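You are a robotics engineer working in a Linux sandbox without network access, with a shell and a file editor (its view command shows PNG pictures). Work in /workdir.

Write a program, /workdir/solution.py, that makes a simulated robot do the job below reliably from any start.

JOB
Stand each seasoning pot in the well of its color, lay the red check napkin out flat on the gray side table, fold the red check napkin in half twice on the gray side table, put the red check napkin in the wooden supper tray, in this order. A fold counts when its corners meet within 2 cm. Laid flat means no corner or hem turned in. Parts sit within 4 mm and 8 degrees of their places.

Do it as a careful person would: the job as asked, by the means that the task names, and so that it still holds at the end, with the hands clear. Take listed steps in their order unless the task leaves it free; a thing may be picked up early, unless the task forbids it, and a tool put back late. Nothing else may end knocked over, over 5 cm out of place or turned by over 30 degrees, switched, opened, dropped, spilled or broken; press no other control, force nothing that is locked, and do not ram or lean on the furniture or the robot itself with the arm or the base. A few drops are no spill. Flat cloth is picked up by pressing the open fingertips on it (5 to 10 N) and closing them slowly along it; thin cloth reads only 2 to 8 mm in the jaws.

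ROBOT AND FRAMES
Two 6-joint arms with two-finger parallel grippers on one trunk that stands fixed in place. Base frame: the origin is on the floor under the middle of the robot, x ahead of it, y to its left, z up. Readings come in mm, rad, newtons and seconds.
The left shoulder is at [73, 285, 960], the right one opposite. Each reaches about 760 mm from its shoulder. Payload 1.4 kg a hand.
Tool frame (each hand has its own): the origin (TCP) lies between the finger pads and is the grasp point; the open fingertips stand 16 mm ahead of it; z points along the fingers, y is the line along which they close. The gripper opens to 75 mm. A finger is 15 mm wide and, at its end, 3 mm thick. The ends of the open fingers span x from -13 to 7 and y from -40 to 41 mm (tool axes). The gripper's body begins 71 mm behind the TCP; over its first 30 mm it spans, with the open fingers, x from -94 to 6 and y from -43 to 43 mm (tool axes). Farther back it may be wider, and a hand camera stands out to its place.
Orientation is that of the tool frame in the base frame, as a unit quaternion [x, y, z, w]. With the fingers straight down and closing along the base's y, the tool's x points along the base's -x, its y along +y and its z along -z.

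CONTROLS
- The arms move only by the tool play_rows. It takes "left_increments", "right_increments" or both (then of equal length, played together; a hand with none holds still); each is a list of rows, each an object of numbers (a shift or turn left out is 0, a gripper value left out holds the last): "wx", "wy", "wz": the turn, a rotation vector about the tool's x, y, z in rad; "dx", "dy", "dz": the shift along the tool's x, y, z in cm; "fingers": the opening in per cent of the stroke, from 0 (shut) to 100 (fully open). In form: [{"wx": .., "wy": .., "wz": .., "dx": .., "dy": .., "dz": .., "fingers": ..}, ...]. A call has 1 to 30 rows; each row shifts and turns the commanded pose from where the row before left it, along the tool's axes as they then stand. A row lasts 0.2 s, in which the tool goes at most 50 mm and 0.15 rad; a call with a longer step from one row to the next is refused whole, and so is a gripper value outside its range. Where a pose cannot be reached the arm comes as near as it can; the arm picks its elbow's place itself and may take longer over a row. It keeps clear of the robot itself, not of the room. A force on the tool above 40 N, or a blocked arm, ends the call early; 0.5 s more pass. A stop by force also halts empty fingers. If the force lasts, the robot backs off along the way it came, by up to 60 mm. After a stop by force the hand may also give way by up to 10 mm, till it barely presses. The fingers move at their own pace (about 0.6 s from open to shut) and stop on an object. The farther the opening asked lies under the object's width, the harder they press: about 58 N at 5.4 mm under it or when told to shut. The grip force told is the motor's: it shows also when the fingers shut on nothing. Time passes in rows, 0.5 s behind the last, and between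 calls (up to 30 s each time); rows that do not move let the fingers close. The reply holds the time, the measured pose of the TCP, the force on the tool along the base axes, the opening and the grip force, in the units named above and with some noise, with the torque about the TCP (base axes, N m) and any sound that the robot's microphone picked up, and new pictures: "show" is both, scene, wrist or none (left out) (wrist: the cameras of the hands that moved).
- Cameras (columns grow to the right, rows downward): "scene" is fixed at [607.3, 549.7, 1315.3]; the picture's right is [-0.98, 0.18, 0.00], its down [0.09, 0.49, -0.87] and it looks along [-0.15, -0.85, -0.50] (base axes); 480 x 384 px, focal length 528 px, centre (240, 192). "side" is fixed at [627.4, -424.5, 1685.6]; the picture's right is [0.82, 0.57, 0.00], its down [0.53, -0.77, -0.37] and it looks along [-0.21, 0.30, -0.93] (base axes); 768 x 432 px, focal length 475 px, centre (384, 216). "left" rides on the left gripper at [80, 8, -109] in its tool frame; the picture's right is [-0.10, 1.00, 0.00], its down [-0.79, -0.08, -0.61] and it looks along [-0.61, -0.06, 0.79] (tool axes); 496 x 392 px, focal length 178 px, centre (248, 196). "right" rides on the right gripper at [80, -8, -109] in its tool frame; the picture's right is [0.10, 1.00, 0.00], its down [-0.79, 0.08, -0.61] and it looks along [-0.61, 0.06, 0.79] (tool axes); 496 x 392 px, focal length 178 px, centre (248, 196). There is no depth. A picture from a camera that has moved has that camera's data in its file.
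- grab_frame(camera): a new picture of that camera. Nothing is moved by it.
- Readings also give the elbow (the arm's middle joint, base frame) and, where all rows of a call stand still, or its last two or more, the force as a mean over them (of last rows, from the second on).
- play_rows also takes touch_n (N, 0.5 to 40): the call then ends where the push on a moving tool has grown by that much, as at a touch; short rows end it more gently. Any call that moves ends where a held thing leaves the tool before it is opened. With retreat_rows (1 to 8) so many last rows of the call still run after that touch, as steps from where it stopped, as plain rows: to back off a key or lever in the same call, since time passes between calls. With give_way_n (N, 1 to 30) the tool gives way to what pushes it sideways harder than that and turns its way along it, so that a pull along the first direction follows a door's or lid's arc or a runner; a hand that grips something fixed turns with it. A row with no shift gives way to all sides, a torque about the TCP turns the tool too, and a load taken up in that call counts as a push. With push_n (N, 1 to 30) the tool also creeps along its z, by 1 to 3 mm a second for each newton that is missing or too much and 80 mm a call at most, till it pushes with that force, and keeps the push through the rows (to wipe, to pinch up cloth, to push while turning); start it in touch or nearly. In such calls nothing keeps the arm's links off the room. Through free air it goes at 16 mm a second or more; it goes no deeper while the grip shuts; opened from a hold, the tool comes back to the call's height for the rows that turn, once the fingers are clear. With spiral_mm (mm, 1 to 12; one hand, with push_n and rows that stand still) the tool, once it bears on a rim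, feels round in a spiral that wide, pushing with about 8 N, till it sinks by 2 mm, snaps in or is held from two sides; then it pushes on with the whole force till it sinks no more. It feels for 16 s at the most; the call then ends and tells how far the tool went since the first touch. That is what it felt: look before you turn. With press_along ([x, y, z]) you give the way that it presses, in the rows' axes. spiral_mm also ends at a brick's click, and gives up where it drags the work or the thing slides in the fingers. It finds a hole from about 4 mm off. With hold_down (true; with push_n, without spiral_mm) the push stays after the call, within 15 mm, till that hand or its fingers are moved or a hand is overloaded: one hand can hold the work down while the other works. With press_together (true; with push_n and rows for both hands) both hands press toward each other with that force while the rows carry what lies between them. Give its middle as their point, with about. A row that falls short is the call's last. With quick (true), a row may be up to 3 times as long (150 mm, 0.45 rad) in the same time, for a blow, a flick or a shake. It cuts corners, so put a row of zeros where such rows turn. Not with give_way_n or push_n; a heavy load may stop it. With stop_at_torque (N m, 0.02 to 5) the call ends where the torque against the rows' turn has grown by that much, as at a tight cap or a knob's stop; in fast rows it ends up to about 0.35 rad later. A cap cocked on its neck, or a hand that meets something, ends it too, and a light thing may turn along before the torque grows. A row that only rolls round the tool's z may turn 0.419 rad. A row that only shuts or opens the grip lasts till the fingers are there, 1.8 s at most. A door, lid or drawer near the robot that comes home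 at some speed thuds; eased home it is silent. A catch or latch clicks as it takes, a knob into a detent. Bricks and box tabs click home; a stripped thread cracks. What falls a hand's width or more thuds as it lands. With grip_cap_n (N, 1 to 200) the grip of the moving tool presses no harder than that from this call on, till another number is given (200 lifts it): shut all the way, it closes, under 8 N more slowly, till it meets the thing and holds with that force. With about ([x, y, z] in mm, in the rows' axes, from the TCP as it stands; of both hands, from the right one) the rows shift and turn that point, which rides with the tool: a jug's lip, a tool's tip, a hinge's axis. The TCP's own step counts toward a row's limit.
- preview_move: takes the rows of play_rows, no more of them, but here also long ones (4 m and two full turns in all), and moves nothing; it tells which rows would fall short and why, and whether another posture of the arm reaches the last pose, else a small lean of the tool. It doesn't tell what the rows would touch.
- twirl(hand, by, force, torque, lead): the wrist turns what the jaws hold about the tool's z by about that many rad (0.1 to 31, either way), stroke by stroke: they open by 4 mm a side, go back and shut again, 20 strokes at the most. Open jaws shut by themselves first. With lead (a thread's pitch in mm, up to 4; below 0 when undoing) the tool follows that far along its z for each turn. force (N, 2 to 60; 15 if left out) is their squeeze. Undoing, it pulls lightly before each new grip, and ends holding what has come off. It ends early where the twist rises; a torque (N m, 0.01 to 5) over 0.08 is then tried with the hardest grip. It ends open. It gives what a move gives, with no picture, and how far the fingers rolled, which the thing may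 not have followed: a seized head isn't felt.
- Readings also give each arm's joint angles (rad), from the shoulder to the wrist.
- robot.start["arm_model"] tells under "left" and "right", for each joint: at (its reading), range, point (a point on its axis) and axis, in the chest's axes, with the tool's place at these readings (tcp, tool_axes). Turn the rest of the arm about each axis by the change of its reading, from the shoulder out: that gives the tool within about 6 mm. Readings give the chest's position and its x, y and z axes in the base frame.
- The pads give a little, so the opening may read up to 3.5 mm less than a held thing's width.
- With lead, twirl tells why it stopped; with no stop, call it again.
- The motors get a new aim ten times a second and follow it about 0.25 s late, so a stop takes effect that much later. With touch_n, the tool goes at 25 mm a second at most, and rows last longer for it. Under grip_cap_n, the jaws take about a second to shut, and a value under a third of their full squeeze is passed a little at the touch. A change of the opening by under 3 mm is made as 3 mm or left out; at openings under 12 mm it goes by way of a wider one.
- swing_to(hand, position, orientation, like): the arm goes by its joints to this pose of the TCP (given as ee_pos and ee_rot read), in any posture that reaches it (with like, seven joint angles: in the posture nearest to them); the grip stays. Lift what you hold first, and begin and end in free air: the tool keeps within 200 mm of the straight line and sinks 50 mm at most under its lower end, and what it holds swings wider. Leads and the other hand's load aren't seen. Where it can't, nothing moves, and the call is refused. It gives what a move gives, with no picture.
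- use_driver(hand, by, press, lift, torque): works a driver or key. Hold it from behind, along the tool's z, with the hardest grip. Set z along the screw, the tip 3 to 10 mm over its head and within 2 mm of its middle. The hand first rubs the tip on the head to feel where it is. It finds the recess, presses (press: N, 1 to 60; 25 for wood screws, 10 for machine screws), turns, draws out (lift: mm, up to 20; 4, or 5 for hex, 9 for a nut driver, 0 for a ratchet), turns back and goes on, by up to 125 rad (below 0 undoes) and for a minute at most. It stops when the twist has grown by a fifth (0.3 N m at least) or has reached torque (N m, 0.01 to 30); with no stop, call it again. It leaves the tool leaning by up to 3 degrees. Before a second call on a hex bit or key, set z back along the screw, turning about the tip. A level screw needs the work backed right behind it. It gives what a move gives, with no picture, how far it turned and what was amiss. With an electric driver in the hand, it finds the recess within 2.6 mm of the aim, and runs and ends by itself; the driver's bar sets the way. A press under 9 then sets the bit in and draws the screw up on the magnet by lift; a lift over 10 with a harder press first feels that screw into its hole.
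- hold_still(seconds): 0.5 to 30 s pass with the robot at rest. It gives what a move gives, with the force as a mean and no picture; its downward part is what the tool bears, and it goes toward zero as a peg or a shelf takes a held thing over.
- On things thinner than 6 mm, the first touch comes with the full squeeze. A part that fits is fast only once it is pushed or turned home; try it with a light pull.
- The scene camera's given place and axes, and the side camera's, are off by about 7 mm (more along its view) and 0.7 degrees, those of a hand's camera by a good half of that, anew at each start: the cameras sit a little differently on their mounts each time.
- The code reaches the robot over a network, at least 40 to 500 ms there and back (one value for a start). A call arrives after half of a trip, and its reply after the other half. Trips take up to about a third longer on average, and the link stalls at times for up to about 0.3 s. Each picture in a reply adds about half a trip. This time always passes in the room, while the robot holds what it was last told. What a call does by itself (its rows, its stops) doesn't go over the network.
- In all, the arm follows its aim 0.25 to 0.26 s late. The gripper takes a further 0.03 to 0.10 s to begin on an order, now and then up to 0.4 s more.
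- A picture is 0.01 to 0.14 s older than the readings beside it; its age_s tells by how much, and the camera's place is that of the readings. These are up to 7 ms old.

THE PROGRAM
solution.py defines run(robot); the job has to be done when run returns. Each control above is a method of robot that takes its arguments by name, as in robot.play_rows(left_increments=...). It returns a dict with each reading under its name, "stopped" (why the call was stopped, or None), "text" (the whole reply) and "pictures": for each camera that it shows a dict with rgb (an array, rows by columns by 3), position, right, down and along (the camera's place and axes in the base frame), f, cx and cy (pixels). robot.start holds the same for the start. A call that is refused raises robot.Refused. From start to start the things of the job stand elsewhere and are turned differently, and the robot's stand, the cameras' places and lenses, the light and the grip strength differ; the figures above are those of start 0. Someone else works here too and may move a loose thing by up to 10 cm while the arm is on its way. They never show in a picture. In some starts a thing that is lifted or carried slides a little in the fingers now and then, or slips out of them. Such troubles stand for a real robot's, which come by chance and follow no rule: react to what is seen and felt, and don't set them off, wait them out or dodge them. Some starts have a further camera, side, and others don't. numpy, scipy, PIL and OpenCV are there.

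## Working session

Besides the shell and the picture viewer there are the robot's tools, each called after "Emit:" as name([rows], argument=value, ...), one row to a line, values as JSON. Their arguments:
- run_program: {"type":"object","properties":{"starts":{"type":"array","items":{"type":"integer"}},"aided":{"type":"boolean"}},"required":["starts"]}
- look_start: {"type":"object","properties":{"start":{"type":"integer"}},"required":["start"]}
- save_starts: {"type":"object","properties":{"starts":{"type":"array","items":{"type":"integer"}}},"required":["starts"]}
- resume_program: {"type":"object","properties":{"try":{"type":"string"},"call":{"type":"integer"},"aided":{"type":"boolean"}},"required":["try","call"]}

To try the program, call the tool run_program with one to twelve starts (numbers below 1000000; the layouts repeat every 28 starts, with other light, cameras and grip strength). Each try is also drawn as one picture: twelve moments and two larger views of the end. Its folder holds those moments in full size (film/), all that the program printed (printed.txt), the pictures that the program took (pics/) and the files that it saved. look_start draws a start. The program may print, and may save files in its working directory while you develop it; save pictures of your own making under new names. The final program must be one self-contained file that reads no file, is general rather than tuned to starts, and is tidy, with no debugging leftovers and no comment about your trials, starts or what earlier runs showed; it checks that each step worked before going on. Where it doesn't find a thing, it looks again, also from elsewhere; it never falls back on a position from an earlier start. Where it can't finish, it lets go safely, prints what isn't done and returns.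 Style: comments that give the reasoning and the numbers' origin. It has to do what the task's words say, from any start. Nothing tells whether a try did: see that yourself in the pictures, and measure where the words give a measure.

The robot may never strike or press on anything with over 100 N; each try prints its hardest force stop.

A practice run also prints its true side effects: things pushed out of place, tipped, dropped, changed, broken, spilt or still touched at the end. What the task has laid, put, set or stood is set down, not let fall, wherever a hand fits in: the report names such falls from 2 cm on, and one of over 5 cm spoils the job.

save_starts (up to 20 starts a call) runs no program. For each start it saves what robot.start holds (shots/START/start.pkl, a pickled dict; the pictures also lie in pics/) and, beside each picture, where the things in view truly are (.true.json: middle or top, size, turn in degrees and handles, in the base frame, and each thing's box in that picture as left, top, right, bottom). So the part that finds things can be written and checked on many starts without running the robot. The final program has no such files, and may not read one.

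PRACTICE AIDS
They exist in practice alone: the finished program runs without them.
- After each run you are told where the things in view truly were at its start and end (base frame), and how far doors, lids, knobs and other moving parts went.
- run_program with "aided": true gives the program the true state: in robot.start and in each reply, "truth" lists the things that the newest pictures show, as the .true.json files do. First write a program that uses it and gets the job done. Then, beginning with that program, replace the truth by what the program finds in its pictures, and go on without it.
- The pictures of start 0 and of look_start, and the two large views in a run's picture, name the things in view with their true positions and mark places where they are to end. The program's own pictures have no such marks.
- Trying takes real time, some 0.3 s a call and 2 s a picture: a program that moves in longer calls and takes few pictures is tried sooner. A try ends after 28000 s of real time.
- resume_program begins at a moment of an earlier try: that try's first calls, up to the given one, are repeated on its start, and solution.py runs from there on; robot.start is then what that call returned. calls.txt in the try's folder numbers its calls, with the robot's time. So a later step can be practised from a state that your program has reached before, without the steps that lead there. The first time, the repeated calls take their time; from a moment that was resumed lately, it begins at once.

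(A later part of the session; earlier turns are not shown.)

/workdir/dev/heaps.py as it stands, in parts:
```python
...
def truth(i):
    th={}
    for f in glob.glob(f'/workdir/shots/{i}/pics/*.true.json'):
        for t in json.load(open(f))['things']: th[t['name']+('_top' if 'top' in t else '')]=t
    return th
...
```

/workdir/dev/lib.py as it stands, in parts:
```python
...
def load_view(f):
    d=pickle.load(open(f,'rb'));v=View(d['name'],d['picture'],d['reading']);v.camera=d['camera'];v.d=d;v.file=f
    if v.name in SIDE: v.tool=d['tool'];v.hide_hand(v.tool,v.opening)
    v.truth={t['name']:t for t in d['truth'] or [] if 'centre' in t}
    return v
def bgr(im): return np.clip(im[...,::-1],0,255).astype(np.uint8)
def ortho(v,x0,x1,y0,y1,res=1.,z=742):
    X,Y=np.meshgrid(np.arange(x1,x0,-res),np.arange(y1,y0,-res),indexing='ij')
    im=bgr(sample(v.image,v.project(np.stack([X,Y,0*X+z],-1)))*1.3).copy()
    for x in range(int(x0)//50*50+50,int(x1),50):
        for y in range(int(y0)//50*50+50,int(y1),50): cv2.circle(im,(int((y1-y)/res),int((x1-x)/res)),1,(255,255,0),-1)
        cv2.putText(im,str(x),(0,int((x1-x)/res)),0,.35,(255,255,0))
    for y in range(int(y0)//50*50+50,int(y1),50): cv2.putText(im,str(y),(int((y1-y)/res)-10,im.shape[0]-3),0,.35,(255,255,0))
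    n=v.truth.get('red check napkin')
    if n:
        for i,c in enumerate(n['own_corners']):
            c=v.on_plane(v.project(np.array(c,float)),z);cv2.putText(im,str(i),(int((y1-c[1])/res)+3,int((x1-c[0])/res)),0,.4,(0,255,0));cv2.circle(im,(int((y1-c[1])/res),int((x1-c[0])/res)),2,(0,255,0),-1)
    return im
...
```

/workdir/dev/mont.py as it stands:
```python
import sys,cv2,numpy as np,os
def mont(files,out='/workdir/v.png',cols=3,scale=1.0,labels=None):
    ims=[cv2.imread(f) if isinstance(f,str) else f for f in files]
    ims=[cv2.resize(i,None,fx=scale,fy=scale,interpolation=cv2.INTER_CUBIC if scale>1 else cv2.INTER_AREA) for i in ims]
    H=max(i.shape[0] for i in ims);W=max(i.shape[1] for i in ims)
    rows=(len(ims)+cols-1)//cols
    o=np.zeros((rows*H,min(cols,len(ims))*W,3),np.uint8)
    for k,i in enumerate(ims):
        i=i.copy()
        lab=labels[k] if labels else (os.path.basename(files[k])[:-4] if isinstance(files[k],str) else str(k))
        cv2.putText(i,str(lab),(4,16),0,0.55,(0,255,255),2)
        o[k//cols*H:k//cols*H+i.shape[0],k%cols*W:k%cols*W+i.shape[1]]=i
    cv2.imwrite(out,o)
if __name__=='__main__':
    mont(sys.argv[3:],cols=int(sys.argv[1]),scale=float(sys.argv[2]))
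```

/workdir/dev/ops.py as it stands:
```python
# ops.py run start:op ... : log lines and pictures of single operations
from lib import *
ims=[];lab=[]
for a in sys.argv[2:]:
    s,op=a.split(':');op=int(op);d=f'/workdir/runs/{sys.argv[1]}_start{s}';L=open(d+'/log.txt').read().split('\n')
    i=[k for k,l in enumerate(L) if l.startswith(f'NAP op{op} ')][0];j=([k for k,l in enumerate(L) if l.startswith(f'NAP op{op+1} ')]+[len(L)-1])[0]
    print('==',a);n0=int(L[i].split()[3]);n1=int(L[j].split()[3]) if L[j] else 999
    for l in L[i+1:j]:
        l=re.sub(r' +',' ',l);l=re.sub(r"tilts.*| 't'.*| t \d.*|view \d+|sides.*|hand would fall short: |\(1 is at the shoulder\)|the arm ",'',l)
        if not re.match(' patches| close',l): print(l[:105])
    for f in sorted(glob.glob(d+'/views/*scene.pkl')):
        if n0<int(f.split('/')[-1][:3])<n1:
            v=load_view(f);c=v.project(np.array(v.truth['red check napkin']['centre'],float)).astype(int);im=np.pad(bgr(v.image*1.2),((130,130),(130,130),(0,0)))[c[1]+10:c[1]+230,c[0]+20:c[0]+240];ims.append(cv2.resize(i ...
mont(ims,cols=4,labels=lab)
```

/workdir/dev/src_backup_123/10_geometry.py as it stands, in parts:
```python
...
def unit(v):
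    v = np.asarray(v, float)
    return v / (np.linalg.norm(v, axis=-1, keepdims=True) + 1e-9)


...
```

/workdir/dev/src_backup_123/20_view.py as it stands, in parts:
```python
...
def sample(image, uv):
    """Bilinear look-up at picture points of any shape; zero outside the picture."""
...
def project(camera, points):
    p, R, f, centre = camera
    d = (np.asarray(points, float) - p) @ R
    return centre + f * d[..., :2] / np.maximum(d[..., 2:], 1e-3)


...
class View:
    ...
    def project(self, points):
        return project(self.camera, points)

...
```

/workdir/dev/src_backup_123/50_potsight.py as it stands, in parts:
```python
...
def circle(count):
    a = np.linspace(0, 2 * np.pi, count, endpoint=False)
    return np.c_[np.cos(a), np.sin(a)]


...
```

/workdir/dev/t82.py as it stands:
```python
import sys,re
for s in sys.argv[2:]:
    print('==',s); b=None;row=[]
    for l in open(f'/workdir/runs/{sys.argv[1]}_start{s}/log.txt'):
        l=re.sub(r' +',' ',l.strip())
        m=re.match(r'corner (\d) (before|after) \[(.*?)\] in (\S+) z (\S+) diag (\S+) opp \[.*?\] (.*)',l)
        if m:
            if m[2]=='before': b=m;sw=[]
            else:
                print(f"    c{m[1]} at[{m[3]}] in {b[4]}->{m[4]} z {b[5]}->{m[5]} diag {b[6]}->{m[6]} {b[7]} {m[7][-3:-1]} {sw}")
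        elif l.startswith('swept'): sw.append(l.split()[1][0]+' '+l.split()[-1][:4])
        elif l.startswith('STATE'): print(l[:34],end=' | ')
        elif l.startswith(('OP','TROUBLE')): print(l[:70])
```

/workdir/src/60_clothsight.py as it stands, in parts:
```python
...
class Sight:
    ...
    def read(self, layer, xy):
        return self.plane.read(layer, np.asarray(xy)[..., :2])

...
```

```bash
cd /workdir; python3 dev/t82.py 124 160 161 162 163 | cut -c1-120
```

```text
== 160
STATE open 0.21 [19, 18] folds Non | OP slide [[-40.0, 476.0], [-104.0, 324.0]] None
TROUBLE the napkin is not to be seen, or out of reach
TROUBLE the napkin is not to be seen, or out of reach
TROUBLE the napkin is not to be seen, or out of reach
TROUBLE the napkin is not to be seen, or out of reach
TROUBLE the napkin is not to be seen, or out of reach
== 161
STATE open 0.24 [17, 16, 11] folds | OP heap -177 77 313 [[-37.0, 422.0], [-80.0, 274.0]]
STATE open 0.26 [30, 16, 4] folds  | OP hem 62 201 313 [[-113.0, 370.0], [-170.0, 439.0]]
STATE open 0.85 [307] folds None a | OP slide [[-169.0, 480.0], [-230.0, 238.0]] None
STATE open 0.95 [359] folds 0 area | OP smooth
    c0 at[-274. 453.] in 8->9 z -11->-5 diag 17->18 (7, 7)  3 ['r 0.57']
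    c3 at[ 20. 475.] in 21->24 z 1->1 diag 17->19 (37, 22)  3 ['l 0.89']
    c2 at[ 25. 177.] in 9->10 z 1->1 diag 17->21 (7, 7)  3 ['r 1.39']
    c1 at[-272. 170.] in 6->6 z -10->-10 diag 19->23 (7, 7)  3 ['r 0.48']
STATE flat 276.16118481785236 [359 | OP slide [[-268.0, 436.0], [-272.0, 197.0]] None
STATE flat 277.01624501101014 [359 | OP slide [[-223.0, 443.0], [-233.0, 195.0]] None
STATE flat 279.046591091882 [359]  | OP scoopFolding [[-274.0, 430.0], [-273.0, 192.0]] (27, (-28, 0), [(-9
STATE strip 10.295630140987 [171]  | OP turn 88
STATE strip 9.433981132056603 [171 | OP slide [[-245.0, 402.0], [-252.0, 298.0]] None
STATE strip 16.401219466856727 [17 | OP scoopFolding [[-279.0, 427.0], [-275.0, 325.0]] (57, (-28, 0), [(-9
OP caught
OP undo
STATE strip 6.4031242374328485 [17 | OP slide [[-236.0, 435.0], [-235.0, 330.0]] None
STATE strip 9.695359714832659 [171 | OP scoopFolding [[-279.0, 426.0], [-272.0, 325.0]] (57, (-28, 0), [(-9
STATE square 30.56141357987225 [88 | OP spin 135.47858072063605 (-60, 3) 0.4084856991579635
STATE square 30.675723300355934 [8 | OP spin -72.68462724550176 (0, 3) 0.4476461070803397
STATE square 31.953090617340916 [8 | OP spin -21.19093526828462 (-50, 3) 0.47387722324881687
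STATE square 33.13608305156178 [88 | OP tray -31.916258340043687 278.2062555515855 -41.91392592346658 (10, 
STATE open 0.28 [64, 15] folds 2 a | OP peel
STATE open 0.51 [106, 47, 4] folds | OP wide 94 421 313 [[-25.0, 367.0], [-211.0, 355.0]]
STATE open 0.95 [345] folds 0 area | OP smooth
    c1 at[-217. 441.] in 10->17 z 3->3 diag 35->41 (7, 7)  3 ['l 0.54']
    c2 at[ 80. 404.] in 17->19 z 1->2 diag 14->16 (7, 7)  3 ['l 1.11']
    c3 at[ 52. 111.] in 35->47 z 1->1 diag 40->52 (67, 33)  3 ['r 1.39', 'r 1.36']
    c0 at[-249. 150.] in 8->25 z 4->2 diag 15->9 (7, 7)  1 ['r -1.2']
== 162
STATE open 0.24 [9, 4] folds None  | OP heap 160 79 313 [[-3.0, 390.0], [-46.0, 237.0]]
STATE open 0.29 [26, 26, 4] folds  | OP hem -36 295 313 [[-165.0, 188.0], [-79.0, 312.0]]
STATE open 0.88 [329] folds 0 area | OP smooth
    c3 at[-223. 501.] in 12->14 z 1->1 diag 95->98 (22, 22)  3 ['l -0.2']
    c2 at[ 74. 454.] in 71->73 z 1->1 diag 58->60 (67, 111)  3 ['l 1.49', 'l 0.97']
    c1 at[ 42. 177.] in 85->94 z 1->3 diag 97->106 (81, 81)  3 ['r 1.26', 'r 0.65']
    c0 at[-266. 207.] in 5->3 z 0->-1 diag 60->59 (7, 7)  1 ['r 0.56']
STATE open 0.87 [336] folds 0 area | OP slide [[-220.0, 475.0], [-264.0, 228.0]] None
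STATE open 0.91 [340] folds 0 area | OP scoopOpenSheet [[-272.0, 441.0], [-275.0, 195.0]] (61, (-28, 0), [(
STATE open 0.97 [361] folds 0 area | OP smooth
    c2 at[-248. 465.] in 8->20 z 1->1 diag 4->-1 (7, 7)  1 ['l -0.9']
    c3 at[ 57. 460.] in 29->27 z 7->8 diag 8->11 (7, 7)  1 ['l -0.4']
    c0 at[ 51. 169.] in 21->27 z 4->2 diag 0->6 (7, 7)  3 ['r 0.70']
    c1 at[-243. 169.] in 18->16 z 2->2 diag 11->14 (7, 7)  3 ['r 1.15']
STATE flat 282.0638225650358 [361] | OP slide [[-269.0, 461.0], [-259.0, 207.0]] None
STATE flat 292.02225942554446 [361 | OP scoopFolding [[-277.0, 441.0], [-275.0, 190.0]] (27, (-28, 0), [(-9
STATE open 0.46 [90, 6, 4] folds N | OP slide [[-202.0, 442.0], [-210.0, 183.0]] None
STATE open 0.47 [94, 6, 6] folds N | OP scoopHem [[-279.0, 441.0], [-282.0, 185.0]] (65, (-25, 0), [(-90, 3
STATE open 0.52 [164] folds 1 area | OP slide [[-104.0, 446.0], [-106.0, 193.0]] None
STATE open 0.5 [164] folds 1 area  | OP peel
STATE open 0.52 [152] folds 1 area | OP wide 6 365 313 [[40.0, 225.0], [26.0, 411.0]]
STATE open 0.53 [143, 4, 4] folds  | OP wide -4 344 313 [[41.0, 166.0], [55.0, 351.0]]
STATE open 0.5 [116, 14, 4] folds  | OP slide [[-100.0, 424.0], [-102.0, 172.0]] None
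STATE open 0.51 [146, 10] folds 1  | OP peel
== 163
STATE open 0.25 [9, 4, 4] folds No | OP heap 177 89 313 [[84.0, 434.0], [-19.0, 289.0]]
STATE open 0.46 [83, 35, 6] folds  | OP wide -57 338 313 [[-185.0, 178.0], [-30.0, 256.0]]
STATE open 0.78 [214, 35, 4] folds | OP wide 19 354 313 [[89.0, 304.0], [34.0, 477.0]]
TROUBLE the napkin has slipped
STATE open 0.21 [10, 6, 4] folds N | OP heap -7 55 313 [[-88.0, 424.0], [-38.0, 327.0]]
STATE open 0.2 [10, 9, 4] folds No | OP heap -158 58 313 [[-157.0, 380.0], [-166.0, 266.0]]
STATE open 0.21 [4, 4, 4] folds No | OP heap 168 45 313 [[-156.0, 385.0], [-175.0, 296.0]]
STATE open 0.23 [16, 4] folds None | OP hem -40 250 313 [[-149.0, 245.0], [-57.0, 331.0]]
STATE open 0.27 [13, 9, 6] folds N | OP heap -77 74 313 [[-24.0, 386.0], [7.0, 241.0]]
STATE open 0.22 [4, 4, 4] folds No | OP slide [[-219.0, 360.0], [-207.0, 222.0]] None
STATE open 0.24 [12, 8, 4] folds N | OP heap 157 76 313 [[-213.0, 390.0], [-213.0, 237.0]]
STATE open 0.21 [16, 8, 4] folds N | OP heap 79 73 313 [[-172.0, 400.0], [-174.0, 255.0]]
STATE open 0.19 [13, 11, 8] folds  | OP heap -148 64 313 [[-206.0, 358.0], [-145.0, 245.0]]
```

```bash
cd /workdir; grep -n -A14 "^CLOTH" runs/124_start160/log.txt | cut -c1-330; echo; grep -B3 -A22 "OP tray" runs/124_start158/log.txt | cut -c1-260; grep -A8 "OP tray" runs/124_start161/log.txt | cut -c1-260
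```

```text
23:CLOTH
24-NAP op0 view 37 [[-95, 350, 741], [-75, 272, 742], [-12, 279, 741], [-29, 472, 741]] 0.21 786.0 sides [139, 81, 63, 194] t 190.2 real 200 call 0
25-STATE open 0.21 [19, 18] folds None area 0.21 steps 1 None
26-   options [(291, 'Sc', 152), (171, 'Sp', 152), (68, 'Sp', 155), (68, 'Sp', 156), (67, 'Sp', 163), (66, 'Sp', 147), (66, 'Sp', 149)] best 216 whim 0
27-OP slide [[-40.0, 476.0], [-104.0, 324.0]] None
28-   slide [([1.0, 420.0], (-94, 19)), ([-45.0, 310.0], (-65, 30))] {'left': np.float64(13.221800701341863), 'right': np.float64(6.9659042840802385)}
29-   lag [array([ 0.3,  0.5, 12.3]), array([0.4, 0.7, 2.1])]
30-NAP op1 view 41 [[-93, 286, 11], [-261, 249, 1], [-360, 338, 92], [-340, 231, 40]] 0.29 98.0 sides [255, 172, 161, 121] t 259.1 real 355 call 0
31-NAP bay view 43 [[-93, 286, 11], [-261, 249, 1], [-360, 338, 92], [-340, 231, 40]] 0.29 98.0 sides [255, 172, 161, 121] t 268.9 real 378 call 0
32-TROUBLE the napkin is not to be seen, or out of reach
33-NAP op3 view 47 [[-93, 286, 11], [-261, 249, 1], [-360, 338, 92], [-340, 231, 40]] 0.29 98.0 sides [255, 172, 161, 121] t 298.3 real 445 call 0
34-NAP bay view 49 [[-93, 286, 11], [-261, 249, 1], [-360, 338, 92], [-340, 231, 40]] 0.29 98.0 sides [255, 172, 161, 121] t 307.9 real 468 call 0
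35-TROUBLE the napkin is not to be seen, or out of reach
36-NAP op5 view 53 [[-93, 286, 11], [-261, 249, 1], [-360, 338, 92], [-340, 231, 40]] 0.29 98.0 sides [255, 172, 161, 121] t 337.3 real 532 call 0
37-NAP bay view 55 [[-93, 286, 11], [-261, 249, 1], [-360, 338, 92], [-340, 231, 40]] 0.29 98.0 sides [255, 172, 161, 121] t 346.8 real 554 call 0

   pressed right [-124.7  304.1] (-70, 3) [ 0.8  0.9 -6.4] tilts [0.5 0.1] [0.1, -0.2, -0.02]
NAP op25 view 169 [[-183, 388, 741], [-166, 400, 741], [-163, 401, 742], [-167, 393, 745]] 0.27 758.0 sides [17, 21, 3, 9] t 1948.8 real 2787 call 0
STATE square 23.874672772626646 [81] folds 2 area 0.26 steps 2 -99
OP tray -116.7782455781047 260.43148018257665 -98.8049798343674 (17, [(-9, 12), (-9, 17), (28, 32), (20, 32), (0, 32), (0, 32), (0, 32), (-7, 28), (-7, 27), (-7, 27)])
   pressed right [-117.4  260.9] (-9, 12) [-0.  -0.1 -1.7] tilts [-0.2] [0.18, 0.04, -0.02]
   w 2.3
   pinched w 74.9 2.3 tips [-323.7  800.   245.3] [-115.6  261.     2. ] [[-185, 378, 1], [-169, 389, 1], [-166, 391, 3], [-167, 370, 5]]
   in w 74.9 2.1 tips [-323.7  800.   245.3] [ 26.7 -63.   12.9] [[-13, 71, 33], [-3, 70, 36], [1, 69, 37], [2, 61, 24]]
NAP op26 view 173 [[-16, 69, 774], [-6, 68, 777], [-2, 65, 778], [-2, 62, 765]] 0.24 782.0 sides [18, 10, 5, 13] t 1998.5 real 2895 call 0
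NAP bay view 175 [[-16, 69, 774], [-6, 68, 777], [-2, 65, 778], [-2, 62, 765]] 0.24 782.0 sides [18, 10, 5, 13] t 2007.7 real 2903 call 0
   plans [1]
   pressed right [42.5 21.7] (15, 20) [ 0.1  0.  -1.5] tilts [-2.7 -0.3 -0.2] [0.12, 0.07, 0.03]
   pinched [0.8 1.8 0.1] w 1.8 t 2023.5
OP tray -31.916258340043687 278.2062555515855 -41.91392592346658 (10, [(48, 20), (48, 23), (45, 37), (20, 32), (0, 28), (0, 28), (0, 28), (0, 32), (-5, 19), (-5, 19)])
   pressed right [-33.3 278.8] (48, 20) [ 0.1 -0.1 -1.7] tilts [0.2] [0.09, 0.31, 0.03]
   w 1.9
   pinched w 74.7 1.9 tips [-322.6  756.3  243.2] [-30.3 280.8   2.1] [[-72, 408, 1], [-103, 403, 4], [-106, 404, 1], [-76, 397, 7]]
   in w 74.7 1.9 tips [-322.6  756.3  243.2] [ 25.4 -66.8  16.7] [[103, 60, 7], [-30, 148, 27], [-34, 152, 13], [93, 48, 10]]
NAP op16 view 121 [[100, 61, 747], [-33, 149, 766], [-37, 152, 753], [90, 49, 751]] 0.33 770.0 sides [16, 161, 14, 164] t 1159.1 real 1729 call 0
NAP bay view 123 [[100, 61, 747], [-33, 149, 766], [-37, 152, 753], [90, 49, 751]] 0.33 770.0 sides [16, 161, 14, 164] t 1167.3 real 1737 call 0
   plans [3]
   pressed right [-4.1 86.9] (-90, 12) [-0.8  1.7 -4.2] tilts [ 0.3 -0.1] [0.05, -0.08, -0.01]
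```

View /workdir/runs/124_start160/film.png

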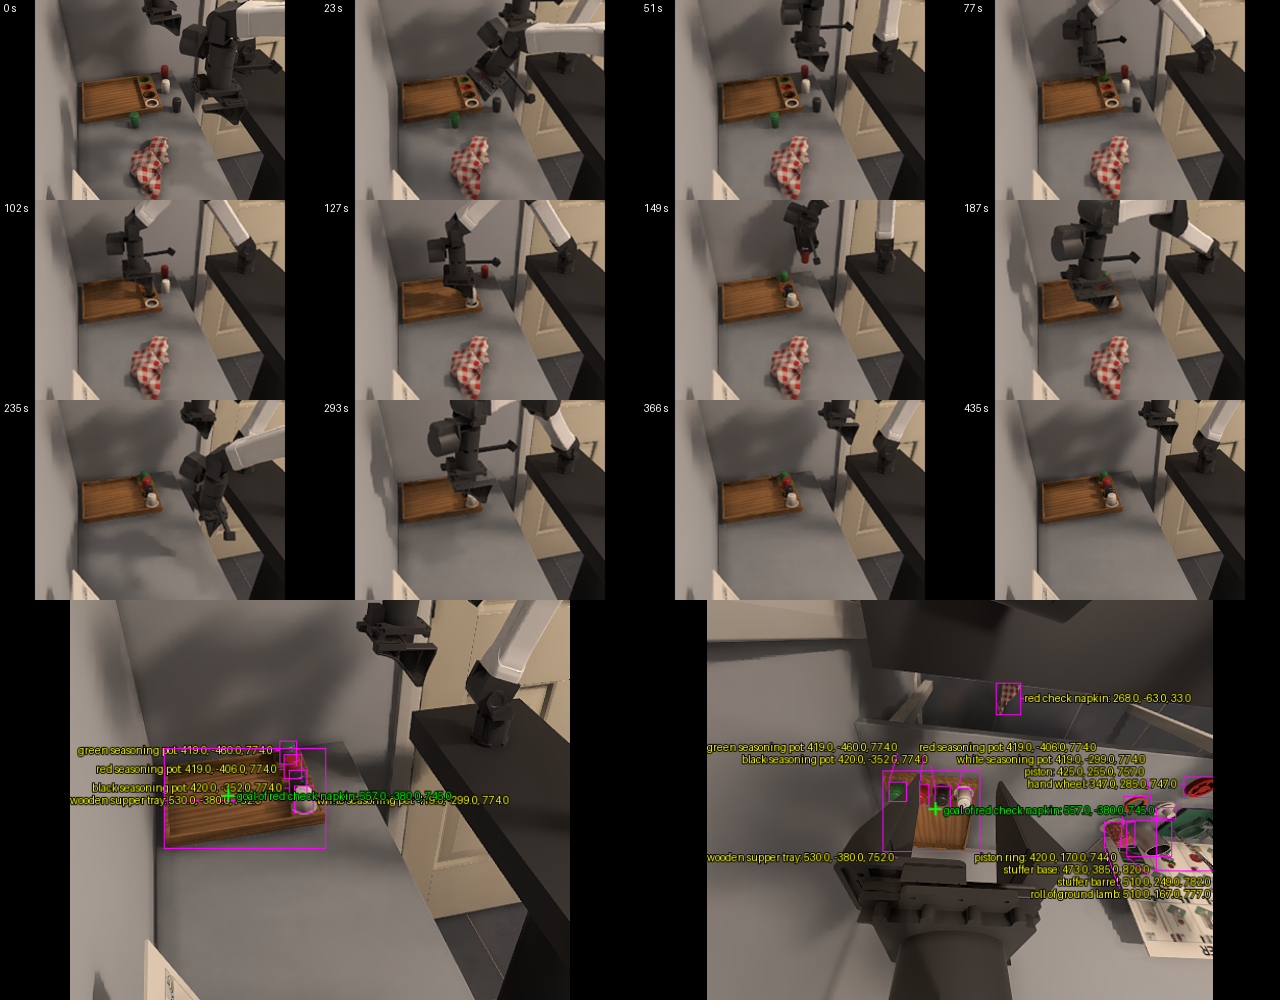

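```bash
cd /workdir/dev; cat > t83.py <<'E'
from lib import *
for s in sys.argv[2:]:
    d=f'/workdir/runs/{sys.argv[1]}_start{s}';last={}
    for f in sorted(glob.glob(d+'/views/*.pkl')):
        v=load_view(f)
        for n,t in v.truth.items():
            if 'tray' in n or 'pot' in n:
                c=np.array(t['centre'],float)
                if n in last and np.linalg.norm(c-last[n])>2.5: print(s,f.split('/')[-1],n,last[n],c)
                last[n]=c
E
python3 t83.py 124 158 155 162 | grep -v "pot.*768" ; python3 ops.py 124 158:25 161:15 153:21 159:24 >/dev/null; ls ../runs/124_start158/views | tail -22 | tr '\n' ' '; head -24 ../runs/124_start162/log.txt | cut -c1-200;  head -30 ../runs/124_start155/log.txt | cut -c1-200
```

```text
158 020_right.pkl green seasoning pot [ 423. -559.  845.] [ 421. -560.  796.]
158 021_right.pkl green seasoning pot [ 421. -560.  796.] [ 420. -560.  774.]
158 024_right.pkl black seasoning pot [ 420. -456.  845.] [ 419. -452.  796.]
158 025_right.pkl black seasoning pot [ 419. -452.  796.] [ 419. -452.  774.]
158 028_right.pkl white seasoning pot [ 419. -396.  846.] [ 420. -398.  797.]
158 029_right.pkl white seasoning pot [ 420. -398.  797.] [ 420. -399.  774.]
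158 032_right.pkl red seasoning pot [ 419. -505.  845.] [ 419. -505.  799.]
158 033_right.pkl red seasoning pot [ 419. -505.  799.] [ 419. -506.  774.]
158 170_left.pkl white seasoning pot [ 420. -399.  774.] [ 418. -435.  774.]
158 170_left.pkl black seasoning pot [ 419. -452.  774.] [ 413. -488.  774.]
158 170_left.pkl red seasoning pot [ 419. -506.  774.] [ 409. -542.  774.]
158 170_left.pkl green seasoning pot [ 420. -560.  774.] [ 405. -596.  774.]
158 170_left.pkl wooden supper tray [ 530. -480.  752.] [ 522. -525.  752.]
155 020_right.pkl red seasoning pot [ 420. -457.  845.] [ 418. -457.  797.]
155 021_right.pkl red seasoning pot [ 418. -457.  797.] [ 419. -457.  774.]
155 024_right.pkl black seasoning pot [ 420. -403.  845.] [ 420. -403.  797.]
155 025_right.pkl black seasoning pot [ 420. -403.  797.] [ 419. -403.  774.]
155 028_right.pkl white seasoning pot [ 420. -348.  845.] [ 419. -348.  797.]
155 029_right.pkl white seasoning pot [ 419. -348.  797.] [ 420. -349.  774.]
155 032_right.pkl green seasoning pot [ 416. -511.  845.] [ 417. -511.  797.]
155 033_right.pkl green seasoning pot [ 417. -511.  797.] [ 418. -511.  774.]
155 038_left.pkl white seasoning pot [ 420. -349.  774.] [ 408. -348.  776.]
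162 028_right.pkl green seasoning pot [ 422. -459.  845.] [ 419. -460.  798.]
162 029_right.pkl green seasoning pot [ 419. -460.  798.] [ 419. -460.  774.]
162 032_right.pkl black seasoning pot [ 419. -352.  846.] [ 419. -352.  799.]
162 033_right.pkl black seasoning pot [ 419. -352.  799.] [ 418. -352.  774.]
162 036_right.pkl white seasoning pot [ 419. -298.  843.] [ 419. -298.  797.]
162 037_right.pkl white seasoning pot [ 419. -298.  797.] [ 420. -298.  774.]
154_left.pkl 155_right.pkl 156_left.pkl 157_right.pkl 158_left.pkl 159_right.pkl 160_right.pkl 161_right.pkl 162_left.pkl 163_right.pkl 164_right.pkl 165_right.pkl 166_left.pkl 167_right.pkl 168_right.pkl 169_right.pkl 170_left.pkl 171_right.pkl 172_right.pkl 173_right.pkl 174_right.pkl 175_right.pkl survey {'green': [351.0, -306.0], 'red': [320.0, -495.0], 'black': [435.0, -218.0], 'white': [312.0, -398.0]}
plan green [(0, 0), (0, 0)]
done green False False 62.0
survey {'green': [323.0, -222.0], 'red': [320.0, -495.0], 'black': [436.0, -220.0], 'white': [311.0, -398.0]}
plan green [(0, 0), (0, 0)]
hover green true off [0.2 1.5 0.5] tilt 1 tray [ 1.3 -3.2]
   foot 753.7 [-0.3, -0.3, 0.8]
   foot 745.4 [0.6, 1.0, 1.8]
done green True True 101.1
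plan black [(0, 0), (0, 0)]
hover black true off [0.2 0.8 1.5] tilt 0 tray [ 0.3 -1.9]
   foot 754.2 [3.1, -0.2, -0.3]
   foot 745.1 [0.9, 0.0, 0.5]
done black True True 124.1
plan white [(0, 0), (45, 0)]
hover white true off [ 0.2  0.5 -0.5] tilt 0 tray [ 0.3 -1.9]
   foot 754.7 [-0.6, -0.7, 0.4]
   foot 746.1 [2.9, 0.7, 5.7]
done white True True 144.9
plan red [(-90, 40), (-60, 40)]
   STOP ['right'] stopped in row 6 (right hand): the held thing left the tool; the commanded pose is now the 161.7
done red True False 161.7
survey {}
survey {}
survey {'green': [350.0, -401.0], 'red': [347.0, -266.0], 'black': [313.0, -337.0], 'white': [348.0, -462.0]}
plan red [(0, 0), (0, 0)]
hover red true off [-0.8  0.2 -0.5] tilt 0 tray [ 4.2 -0.3]
   foot 755.5 [-0.3, -0.1, -0.7]
   foot 745.4 [-3.3, 1.5, 2.5]
done red True True 76.7
plan black [(15, 0), (-15, 0)]
hover black true off [ 1.2 -0.2 -0.5] tilt 0 tray [ 3.9 -0.6]
   foot 754.0 [-0.6, -0.3, 0.4]
   foot 745.9 [-2.8, 1.3, 1.5]
done black True True 99.8
plan white [(-60, 0), (-15, 0)]
hover white true off [ 0.2  0.5 -0.5] tilt 0 tray [ 3.8 -0.1]
   foot 753.1 [-0.5, 0.2, 0.1]
   foot 745.7 [0.6, -0.2, 2.4]
done white True True 124.0
plan green [(0, 16), (15, 16)]
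hover green true off [-1.8  0.5 -0.5] tilt 0 tray [ 3.2 -0.5]
   foot 754.4 [0.5, 0.4, 0.3]
   foot 745.7 [-0.6, 0.9, 3.5]
done green True True 147.2
check {'green': [-0.2, -0.5], 'red': [-0.1, -0.1], 'black': [0.3, -0.2], 'white': [0.8, 0.5]}
CLOTH
NAP op0 view 37 [[-57, 307, 742], [9, 253, 741], [50, 295, 741], [-17, 470, 741]] 0.23 790.0 sides [168, 85, 59, 187] t 172.1 real 190 call 0
STATE open 0.23 [19, 6, 4] folds None area 0.25 steps 1 None
   options [(309, 'Sc', 162), (309, 'Sc', 162), (189, 'Sp', 162), (189, 'Sp', 162), (117, 'Sp', -2), (117, 'Sp', -2), (78, 'Sp', -140)] best 242 whim 0
OP slide [[7.0, 493.0], [-37.0, 280.0]] None
   slide [([44.0, 449.0], (-80, 30)), ([20.0, 262.0], (83, 36))] {'left': np.float64(7.659766123562235), 'right': np.float64(6.489252338747065)}
   lag [array([0.2, 1.4, 2.3]), array([2.2, 0.1, 3. ])]
NAP op1 view 41 [[-251, 251, 741], [-222, 187, 744], [-165, 260, 747], [-280, 390, 717]] 0.24 785.0 sides [144, 70, 93, 176] t 238.4 real 321 call 0Traceback (most recent call last):
  File "/workdir/dev/ops.py", line 14, in <module>
    mont(ims,cols=4,labels=lab)
    ~~~~^^^^^^^^^^^^^^^^^^^^^^^
  File "/workdir/dev/mont.py", line 5, in mont
    H=max(i.shape[0] for i in ims);W=max(i.shape[1] for i in ims)
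ValueError: max() iterable argument is empty
```

View /workdir/v.png

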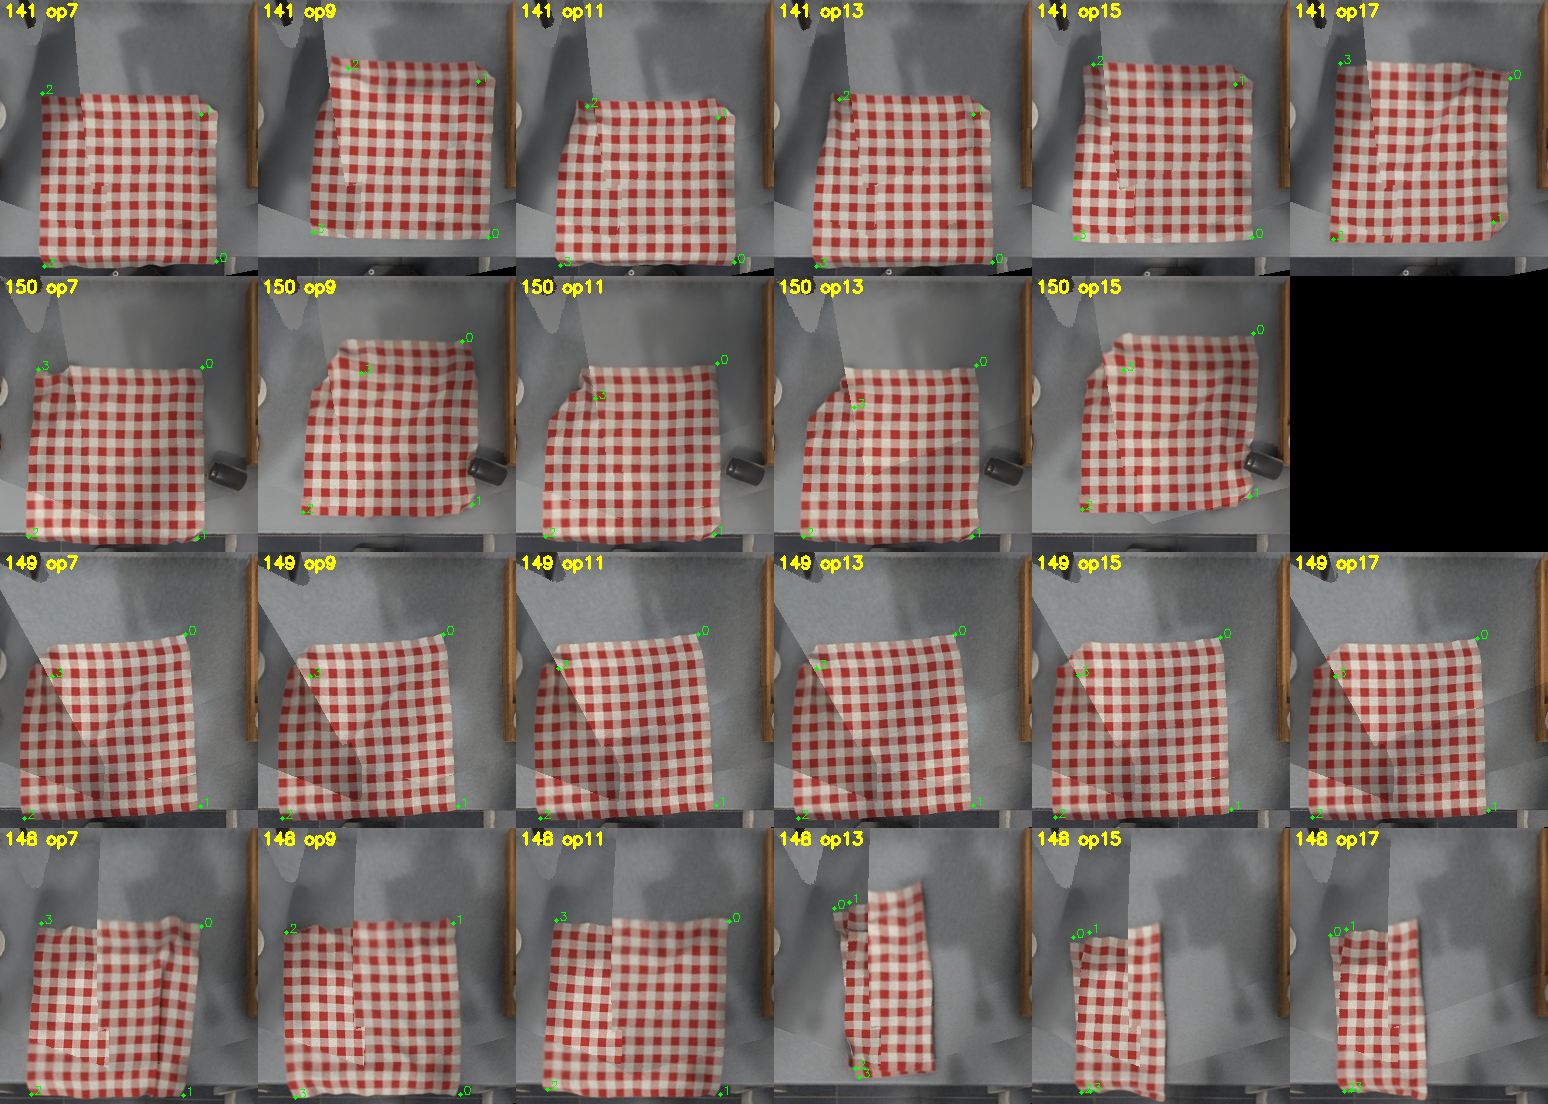

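```bash
cd /workdir; cat > dev/t84.py <<'E'
import sys,re,glob
for d in sorted(glob.glob(f'/workdir/runs/{sys.argv[1]}_start*')):
    L=open(d+'/log.txt').read().split('\n')
    for i,l in enumerate(L):
        if l.startswith('OP scoop'):
            j=next((k for k in range(i,len(L)) if L[k].startswith('NAP')),len(L)-1)
            blk=L[i:j];n=[k for k in range(i) if L[k].startswith('NAP')][-1]
            res='caught' if 'OP caught' in blk else 'undo' if 'OP undo' in blk else 'ok'
            g=lambda t:next((x for x in blk if x.strip().startswith(t+' w')),'')
            def near(x):
                if not x: return ''
                c=eval(x[x.index('[['):]);c=sorted(c)[:2];return sorted(c,key=lambda p:-p[1])
            def tips(x): return re.sub(r' +',' ',x[x.index('tips')+5:x.index('[[')]) if x else ''
            sh=g('shut');w=sh.split()[2:4] if sh else ''
            cl=[re.sub(r' +',' ',x.strip())[6:] for x in blk if x.strip().startswith('close')]
            print(d[-3:],L[n].split()[1],l.split()[1][5:9],res,w,re.search(r'\(\d+, (\(.*?\))',l)[1],near(g('low')),tips(g('low')),'->',near(sh),[c.split('[')[1].split()[0] for c in cl])
E
python3 dev/t84.py 124 | sed -e "s/, /,/g" -e "s/'//g"
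```

```text
152 op6 Hem undo [0.0,1.6] (-28,0) [[-275,451,5],[-266,162,-11]] [-240.5 434.3 -9.8] [-240.1 187.8 -10.1]  -> [[-256,426,16],[-259,165,28]] [-0.6,-1.]
152 op11 Hem undo [0.0,1.6] (-28,0) [[-267,445,14],[-270,159,-12]] [-237.1 436.2 -9.5] [-243.5 188.5 -10.5]  -> [[-245,431,13],[-264,164,30]] [-0.4,-0.7]
152 op15 Hem undo [0.4,1.6] (-25,0) [[-265,454,13],[-271,164,-13]] [-235.8 443.8 -9. ] [-244.1 191.3 -8.2]  -> [[-251,435,15],[-264,169,31]] [-0.5,-0.5]
152 op18 Hem undo [0.0,1.6] (-28,0) [[-268,463,15],[-266,178,-11]] [-241.3 455.2 -9.8] [-239.3 204.1 -10.1]  -> [[-248,450,29],[-258,182,29]] [-0.6,-0.7]
153 op6 Fold ok [1.8,1.5] (-28,0) [[-269,451,12],[-275,165,-6]] [-235.5 438. -10. ] [-243.3 187.8 -9.1]  -> [[-256,449,27],[-263,170,31]] [5.,-0.5]
153 op9 Fold caught  (-28,0) [[-267,410,-6],[-265,408,-14]] [-249.7 391.4 34.1] [-242.7 288.7 -10.2]  ->  [4.5,-0.5]
153 op11 Fold caught  (-28,0) [[-267,411,-6],[-263,410,-14]] [-248.6 392.1 31.8] [-242. 290.7 -9.3]  ->  [3.4,-1.5]
153 op16 Fold ok [1.5,1.8] (-28,0) [[-270,459,2],[-270,167,-2]] [-235.1 438.1 -10.2] [-240.8 188.5 -9.8]  -> [[-257,455,29],[-261,177,33]] [3.7,-0.7]
153 op19 Fold ok [2.4,2.1] (-28,0) [[-263,414,-1],[-268,394,-8]] [-233.2 387.6 -9.8] [-241.2 290.3 -10.3]  -> [[-256,414,23],[-255,388,28]] [5.5,-1.3]
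154 op7 Open ok [1.6,1.6] (-28,0) [[-273,455,-6],[-262,173,-11]] [-237.3 434.6 -10.1] [-239.6 191.8 -9.8]  -> [[-260,447,31],[-263,175,24]] [1.8,-1.]
154 op10 Fold ok [1.9,1.6] (-28,0) [[-269,459,3],[-266,172,-8]] [-237.3 445.6 -9.7] [-240.9 198.2 -9.8]  -> [[-255,456,22],[-261,175,25]] [2.4,-1.5]
154 op13 Fold ok [2.2,1.9] (-25,0) [[-276,413,-12],[-276,409,4]] [-238.5 390.2 -8.4] [-240.5 289.2 -8.2]  -> [[-264,406,37],[-262,406,37]] [2.5,-2.5]
155 op8 Open ok [1.6,1.9] (-28,0) [[-268,459,-9],[-270,162,-2]] [-239.9 439.6 -10.1] [-240.1 185.9 -9.8]  -> [[-259,449,30],[-262,174,32]] [1.,-1.]
155 op11 Fold ok [1.9,1.9] (-28,0) [[-264,449,-6],[-275,167,1]] [-236.8 440.9 -10.3] [-240. 189.8 -10.1]  -> [[-259,432,31],[-264,173,34]] [1.7,-0.5]
155 op13 Hem ok [2.2,1.9] (-25,0) [[-185,406,30],[-207,167,11]] [-243.3 388.4 -9.1] [-245.9 196. -8.2]  -> [[-199,404,29],[-205,168,10]] [2.7,0.]
155 op17 Hem ok [2.2,2.2] (-28,0) [[-253,324,1],[-251,296,1]] [-238.5 475.8 -9.7] [-232.9 223.7 -9.3]  -> [[-252,323,1],[-249,296,1]] [4.5,3.1]
156 op5 Fold ok [1.7,1.7] (-36,0) [[-275,450,0],[-259,173,-11]] [-241.4 434.2 -6.5] [-242.7 190.5 -6. ]  -> [[-261,448,25],[-265,177,15]] [2.4,1.5]
156 op8 Fold ok [2.4,2.4] (-36,0) [[-275,407,1],[-276,398,-14]] [-239.7 390.8 -4.9] [-238.9 288.6 -5.1]  -> [[-260,405,30],[-262,393,31]] [4.6,3.7]
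157 op6 Open ok [1.5,1.8] (-28,0) [[-270,455,-7],[-272,167,2]] [-241. 435.3 -10.4] [-242.1 189.7 -9.6]  -> [[-258,450,28],[-257,172,30]] [-1.5,-2.5]
157 op9 Fold ok [2.0,1.5] (-28,0) [[-274,449,15],[-277,167,-7]] [-241.3 437.4 -10.5] [-243.2 187.7 -9.5]  -> [[-255,428,17],[-259,171,32]] [-0.7,-2.3]
157 op12 Fold ok [1.8,2.2] (-25,0) [[-273,403,-11],[-258,397,0]] [-243.4 391.5 -8.8] [-241.8 287.4 -7.9]  -> [[-279,401,-4],[-256,395,12]] [-1.4,-2.3]
158 op8 Hem ok [1.6,1.6] (-28,0) [[-269,433,3],[-267,196,3]] [-236.5 448.7 -10.4] [-237.8 220.8 -10.7]  -> [[-244,432,18],[-255,203,28]] [3.,1.5]
158 op10 Open ok [1.8,1.8] (-25,0) [[-271,480,-7],[-269,193,-8]] [-237. 450.7 -9.1] [-236.8 216.5 -8.2]  -> [[-261,462,34],[-259,200,37]] [2.5,1.5]
158 op19 Fold ok [1.8,1.6] (-28,0) [[-269,455,-2],[-263,163,1]] [-236.9 438.3 -9.4] [-232.7 188.2 -9.4]  -> [[-253,447,16],[-249,166,21]] [2.7,3.5]
158 op22 Fold ok [2.1,2.1] (-28,0) [[-266,369,1],[-272,360,-15]] [-235.4 353.7 -10. ] [-236.5 252. -9.7]  -> [[-258,360,32],[-257,356,31]] [3.5,3.3]
159 op7 Fold undo [0.0,1.8] (-28,0) [[-263,454,13],[-270,164,-4]] [-234.9 439.8 -10.7] [-236.6 188.6 -9.6]  -> [[-239,442,14],[-255,168,31]] [5.5,1.7]
159 op12 Fold undo [0.0,1.6] (-28,0) [[-266,456,11],[-268,162,-2]] [-234.6 438.7 -10.2] [-235.4 185.2 -10. ]  -> [[-256,445,3],[-254,167,31]] [4.3,0.3]
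159 op15 Fold undo [0.0,1.6] (-28,0) [[-267,451,7],[-270,166,-3]] [-234.3 442.2 -9.7] [-236.2 189.2 -9.4]  -> [[-253,451,16],[-255,173,32]] [6.2,2.5]
159 op18 Fold ok [1.6,1.6] (-28,0) [[-268,456,4],[-271,165,-2]] [-232.4 440.2 -10.1] [-237.3 188.1 -9.5]  -> [[-249,443,18],[-257,172,32]] [5.,2.3]
159 op21 Fold ok [2.3,2.3] (-28,0) [[-268,410,-8],[-258,404,7]] [-233.2 393. -10.2] [-236.2 286.7 -10.6]  -> [[-252,406,26],[-256,392,33]] [6.5,1.5]
161 op6 Fold ok [1.5,1.9] (-28,0) [[-273,446,-12],[-269,167,-11]] [-238.4 429.5 -9. ] [-240.5 191.3 -10.6]  -> [[-260,443,31],[-268,172,27]] [-0.3,-2.3]
161 op9 Fold caught  (-28,0) [[-278,446,-7],[-275,443,-24]] [-242.1 426.4 -10.2] [-249.9 326. 33.9]  ->  [1.6,-0.5]
161 op11 Fold ok [3.0,2.2] (-28,0) [[-279,444,-5],[-276,441,-20]] [-242.4 426.8 -10.2] [-236.8 323.6 -9.4]  -> [[-255,440,16],[-266,439,40]] [1.4,-0.5]
162 op4 Open ok [2.0,1.6] (-28,0) [[-269,459,-1],[-270,173,-8]] [-231.9 440. -9.8] [-237.7 194.7 -10.1]  -> [[-258,443,35],[-257,177,30]] [4.3,2.5]
162 op7 Fold ok [1.6,1.6] (-28,0) [[-270,461,-4],[-269,168,-1]] [-237.4 442.7 -9.7] [-237.5 189.7 -10. ]  -> [[-258,448,27],[-249,199,16]] [3.7,1.5]
162 op9 Hem ok [2.0,9.4] (-25,0) [[-147,182,1],[-144,162,1]] [-237.6 442.8 -9.5] [-243.2 185.1 -8.7]  -> [[-147,182,1],[-144,162,1]] [4.5,2.5]
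```

```bash
cd /workdir; for x in 155:op11 162:op8 157:op13; do s=${x%:*}; op=${x#*:}; echo == $x; awk "/^NAP $op /{f=1;print;next} f&&/^NAP/{print;exit} f" runs/124_start$s/log.txt | sed -e 's/  */ /g' -e 's/, /,/g' | cut -c1-210; done
```

```text
== 155:op11
NAP op11 view 89 [[-279,165,741],[14,167,741],[14,463,741],[-270,447,734]] 0.99 747.0 sides [282,293,296,285] t 1078.0 real 1554 call 0
STATE flat 282.23040233114506 [361] folds 0 area 0.98 steps 1 None
OP scoopFolding [[-274.0,441.0],[-275.0,190.0]] (25,(-28,0),[(-90,44),(90,28)])
 close left [ 1.7 -3.3] 0.08
 close right [-0.5 0.5] 0.03
 low w 74.9 74.9 tips [-236.8 440.9 -10.3] [-240. 189.8 -10.1] [[-275,167,1],[18,167,1],[20,463,1],[-264,449,-6]]
 shut w 1.9 1.9 tips [-250.6 440.1 8.3] [-251.8 190.8 8.9] [[-264,173,34],[18,167,1],[18,464,1],[-259,432,31]]
 apex w 1.9 1.9 tips [-230.4 440.4 143.1] [-231.2 190.5 141.4] [[-238,175,167],[-80,178,1],[-85,472,1],[-230,421,164]]
 far left [-83.4 453.3 743. ] 0.019413988231545675
 far right [-81.4 199.5 743. ] 0.007406249449348757
 over w 1.9 1.9 tips [-116.3 448.1 31.9] [-114.1 197.5 30.3] [[-110,176,54],[-80,178,1],[-85,472,1],[-104,431,53]]
 errors {'left': array([-1.1,0.2,-2.9]),'right': array([-1.3,0.8,-1.3])} [(-84,27),(85,27)]
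 down w 1.9 1.9 tips [-111.9 448.2 10. ] [-111.3 198.8 9.1] [[-109,179,34],[-80,178,1],[-85,472,2],[-99,431,32]]
NAP op12 view 101 [[-143,178,751],[-84,177,741],[-91,471,741],[-121,417,770]] 0.45 770.0 sides [241,60,294,68] t 1153.6 real 1668 call 0
== 162:op8
NAP op8 view 130 [[-77,161,741],[-81,181,741],[-68,434,749],[-68,452,747]] 0.46 760.0 sides [291,20,253,18] t 903.2 real 1209 call 0
STATE open 0.46 [90,6,4] folds None area 0.45 steps 0 None
 options [(695,'Sc',177),(695,'Sc',177),(505,'Sp',177),(505,'Sp',177),(399,'Sc',177),(385,'Sc',176),(279,'Sp',177)] best 634 whim 0
OP slide [[-202.0,442.0],[-210.0,183.0]] None
 slide [([-142.0,439.0],(-92,12)),([-150.0,180.0],(88,12))] {'left': np.float64(7.260192246590918),'right': np.float64(4.155427257162501)}
 lag [array([ 2.2,-0.8,3.4]),array([2.9,0.1,0.7])]
NAP op9 view 134 [[-147,162,741],[-150,182,741],[-142,440,749],[-143,458,747]] 0.47 760.0 sides [296,20,258,18] t 965.2 real 1282 call 0
== 157:op13
NAP op13 view 113 [[-99,421,741],[-101,419,741],[-182,289,757],[-108,413,753]] 0.26 778.0 sides [17,3,154,144] t 1080.5 real 1747 call 0
STATE open 0.26 [22,16,4] folds None area 0.25 steps 0 None
 options [(242,'Sc',100),(227,'Sp',7),(225,'Sp',7),(225,'Sp',7),(208,'Sp',4),(122,'Sp',100),(121,'Sp',101)] best 212 whim 0
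OP hem 7 227 313 [[-83.0,290.0],[-96.0,391.0]]
 close right [4.4 6.1] 0.2
 close left [-3.5 -6.5] 0.02
 pressed left [-99.1 384. ] (7,12) [-0.9 1.1 -2.4] tilts [-0.2] [0.17,0.01,0.03]
 pinched [-0.9 1.4 1. ] w 2.0 t 1107.3
 pressed right [-83.1 289.5] (37,44) [5.4 2.8 3.3] tilts [-0.4 0.1] [0.09,0.02,0.04]
 pinched [2.2 2.6 3.5] w 1.5 t 1122.2
 taut 311 303 2.0 1.5
NAP op14 view 119 [[-72,201,741],[-114,205,745],[33,314,760],[6,461,752]] 0.4 774.0 sides [272,42,184,150] t 1177.5 real 1939 call 0
```

```bash
cd /workdir/dev; cat > t85.py <<'E'
# t85.py run start:op ... : orthophoto of these states (right hand views only) with true corners
from lib import *
import re
ims=[];lab=[];res=1/float(sys.argv[2])
for a in sys.argv[3:]:
    run,s,op=([sys.argv[1]]+a.split(':'))[-3:];d=f'/workdir/runs/{run}_start{s}'
    l=[l for l in open(d+'/log.txt') if l.startswith(f'NAP op{op} ')][0];n=int(l.split()[3])
    vs=[load_view(g) for k in range(n-2,n+1) for g in glob.glob(f'{d}/views/{k:03d}_r*.pkl')]
    t=vs[0].d['tray']
    X,Y=np.meshgrid(np.arange(t[0]+130,t[0]-295,-res),np.arange(t[1]+510,t[1]+120,-res),indexing='ij');Q=np.stack([X,Y,0*X+742],-1)
    w=np.array([(sample(v.free,v.project(Q))>.99)*(unit(v.camera[0]-Q)[...,2]+.01)/np.linalg.norm(v.camera[0]-Q,axis=2) for v in vs])
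    I=np.array([sample(v.image,v.project(Q)) for v in vs]);im=np.take_along_axis(I,w.argmax(0)[None,...,None],0)[0]
    im=bgr(im*200/np.percentile(im[...,0],97)).copy()
    nn=vs[-1].truth.get('red check napkin')
    for i,c in enumerate(nn['own_corners'] if nn else []):
        u,v=int((t[1]+510-c[1])/res),int((t[0]+130-c[0]-3)/res);cv2.circle(im,(u,v),2,(0,255,0),-1);cv2.putText(im,f'{i}:{c[2]-740:.0f}',(u+3,v),0,.4,(0,255,0))
    ims.append(im);lab.append(a)
mont(ims,cols=int(1700/ims[0].shape[1]),labels=lab)
E
python3 t85.py 124 0.85 155:11 155:12 162:7 162:8 162:10 157:12 157:13 152:6 152:15 152:18 159:7 159:12 158:14 158:17 153:12
```

```text
(no output)
```

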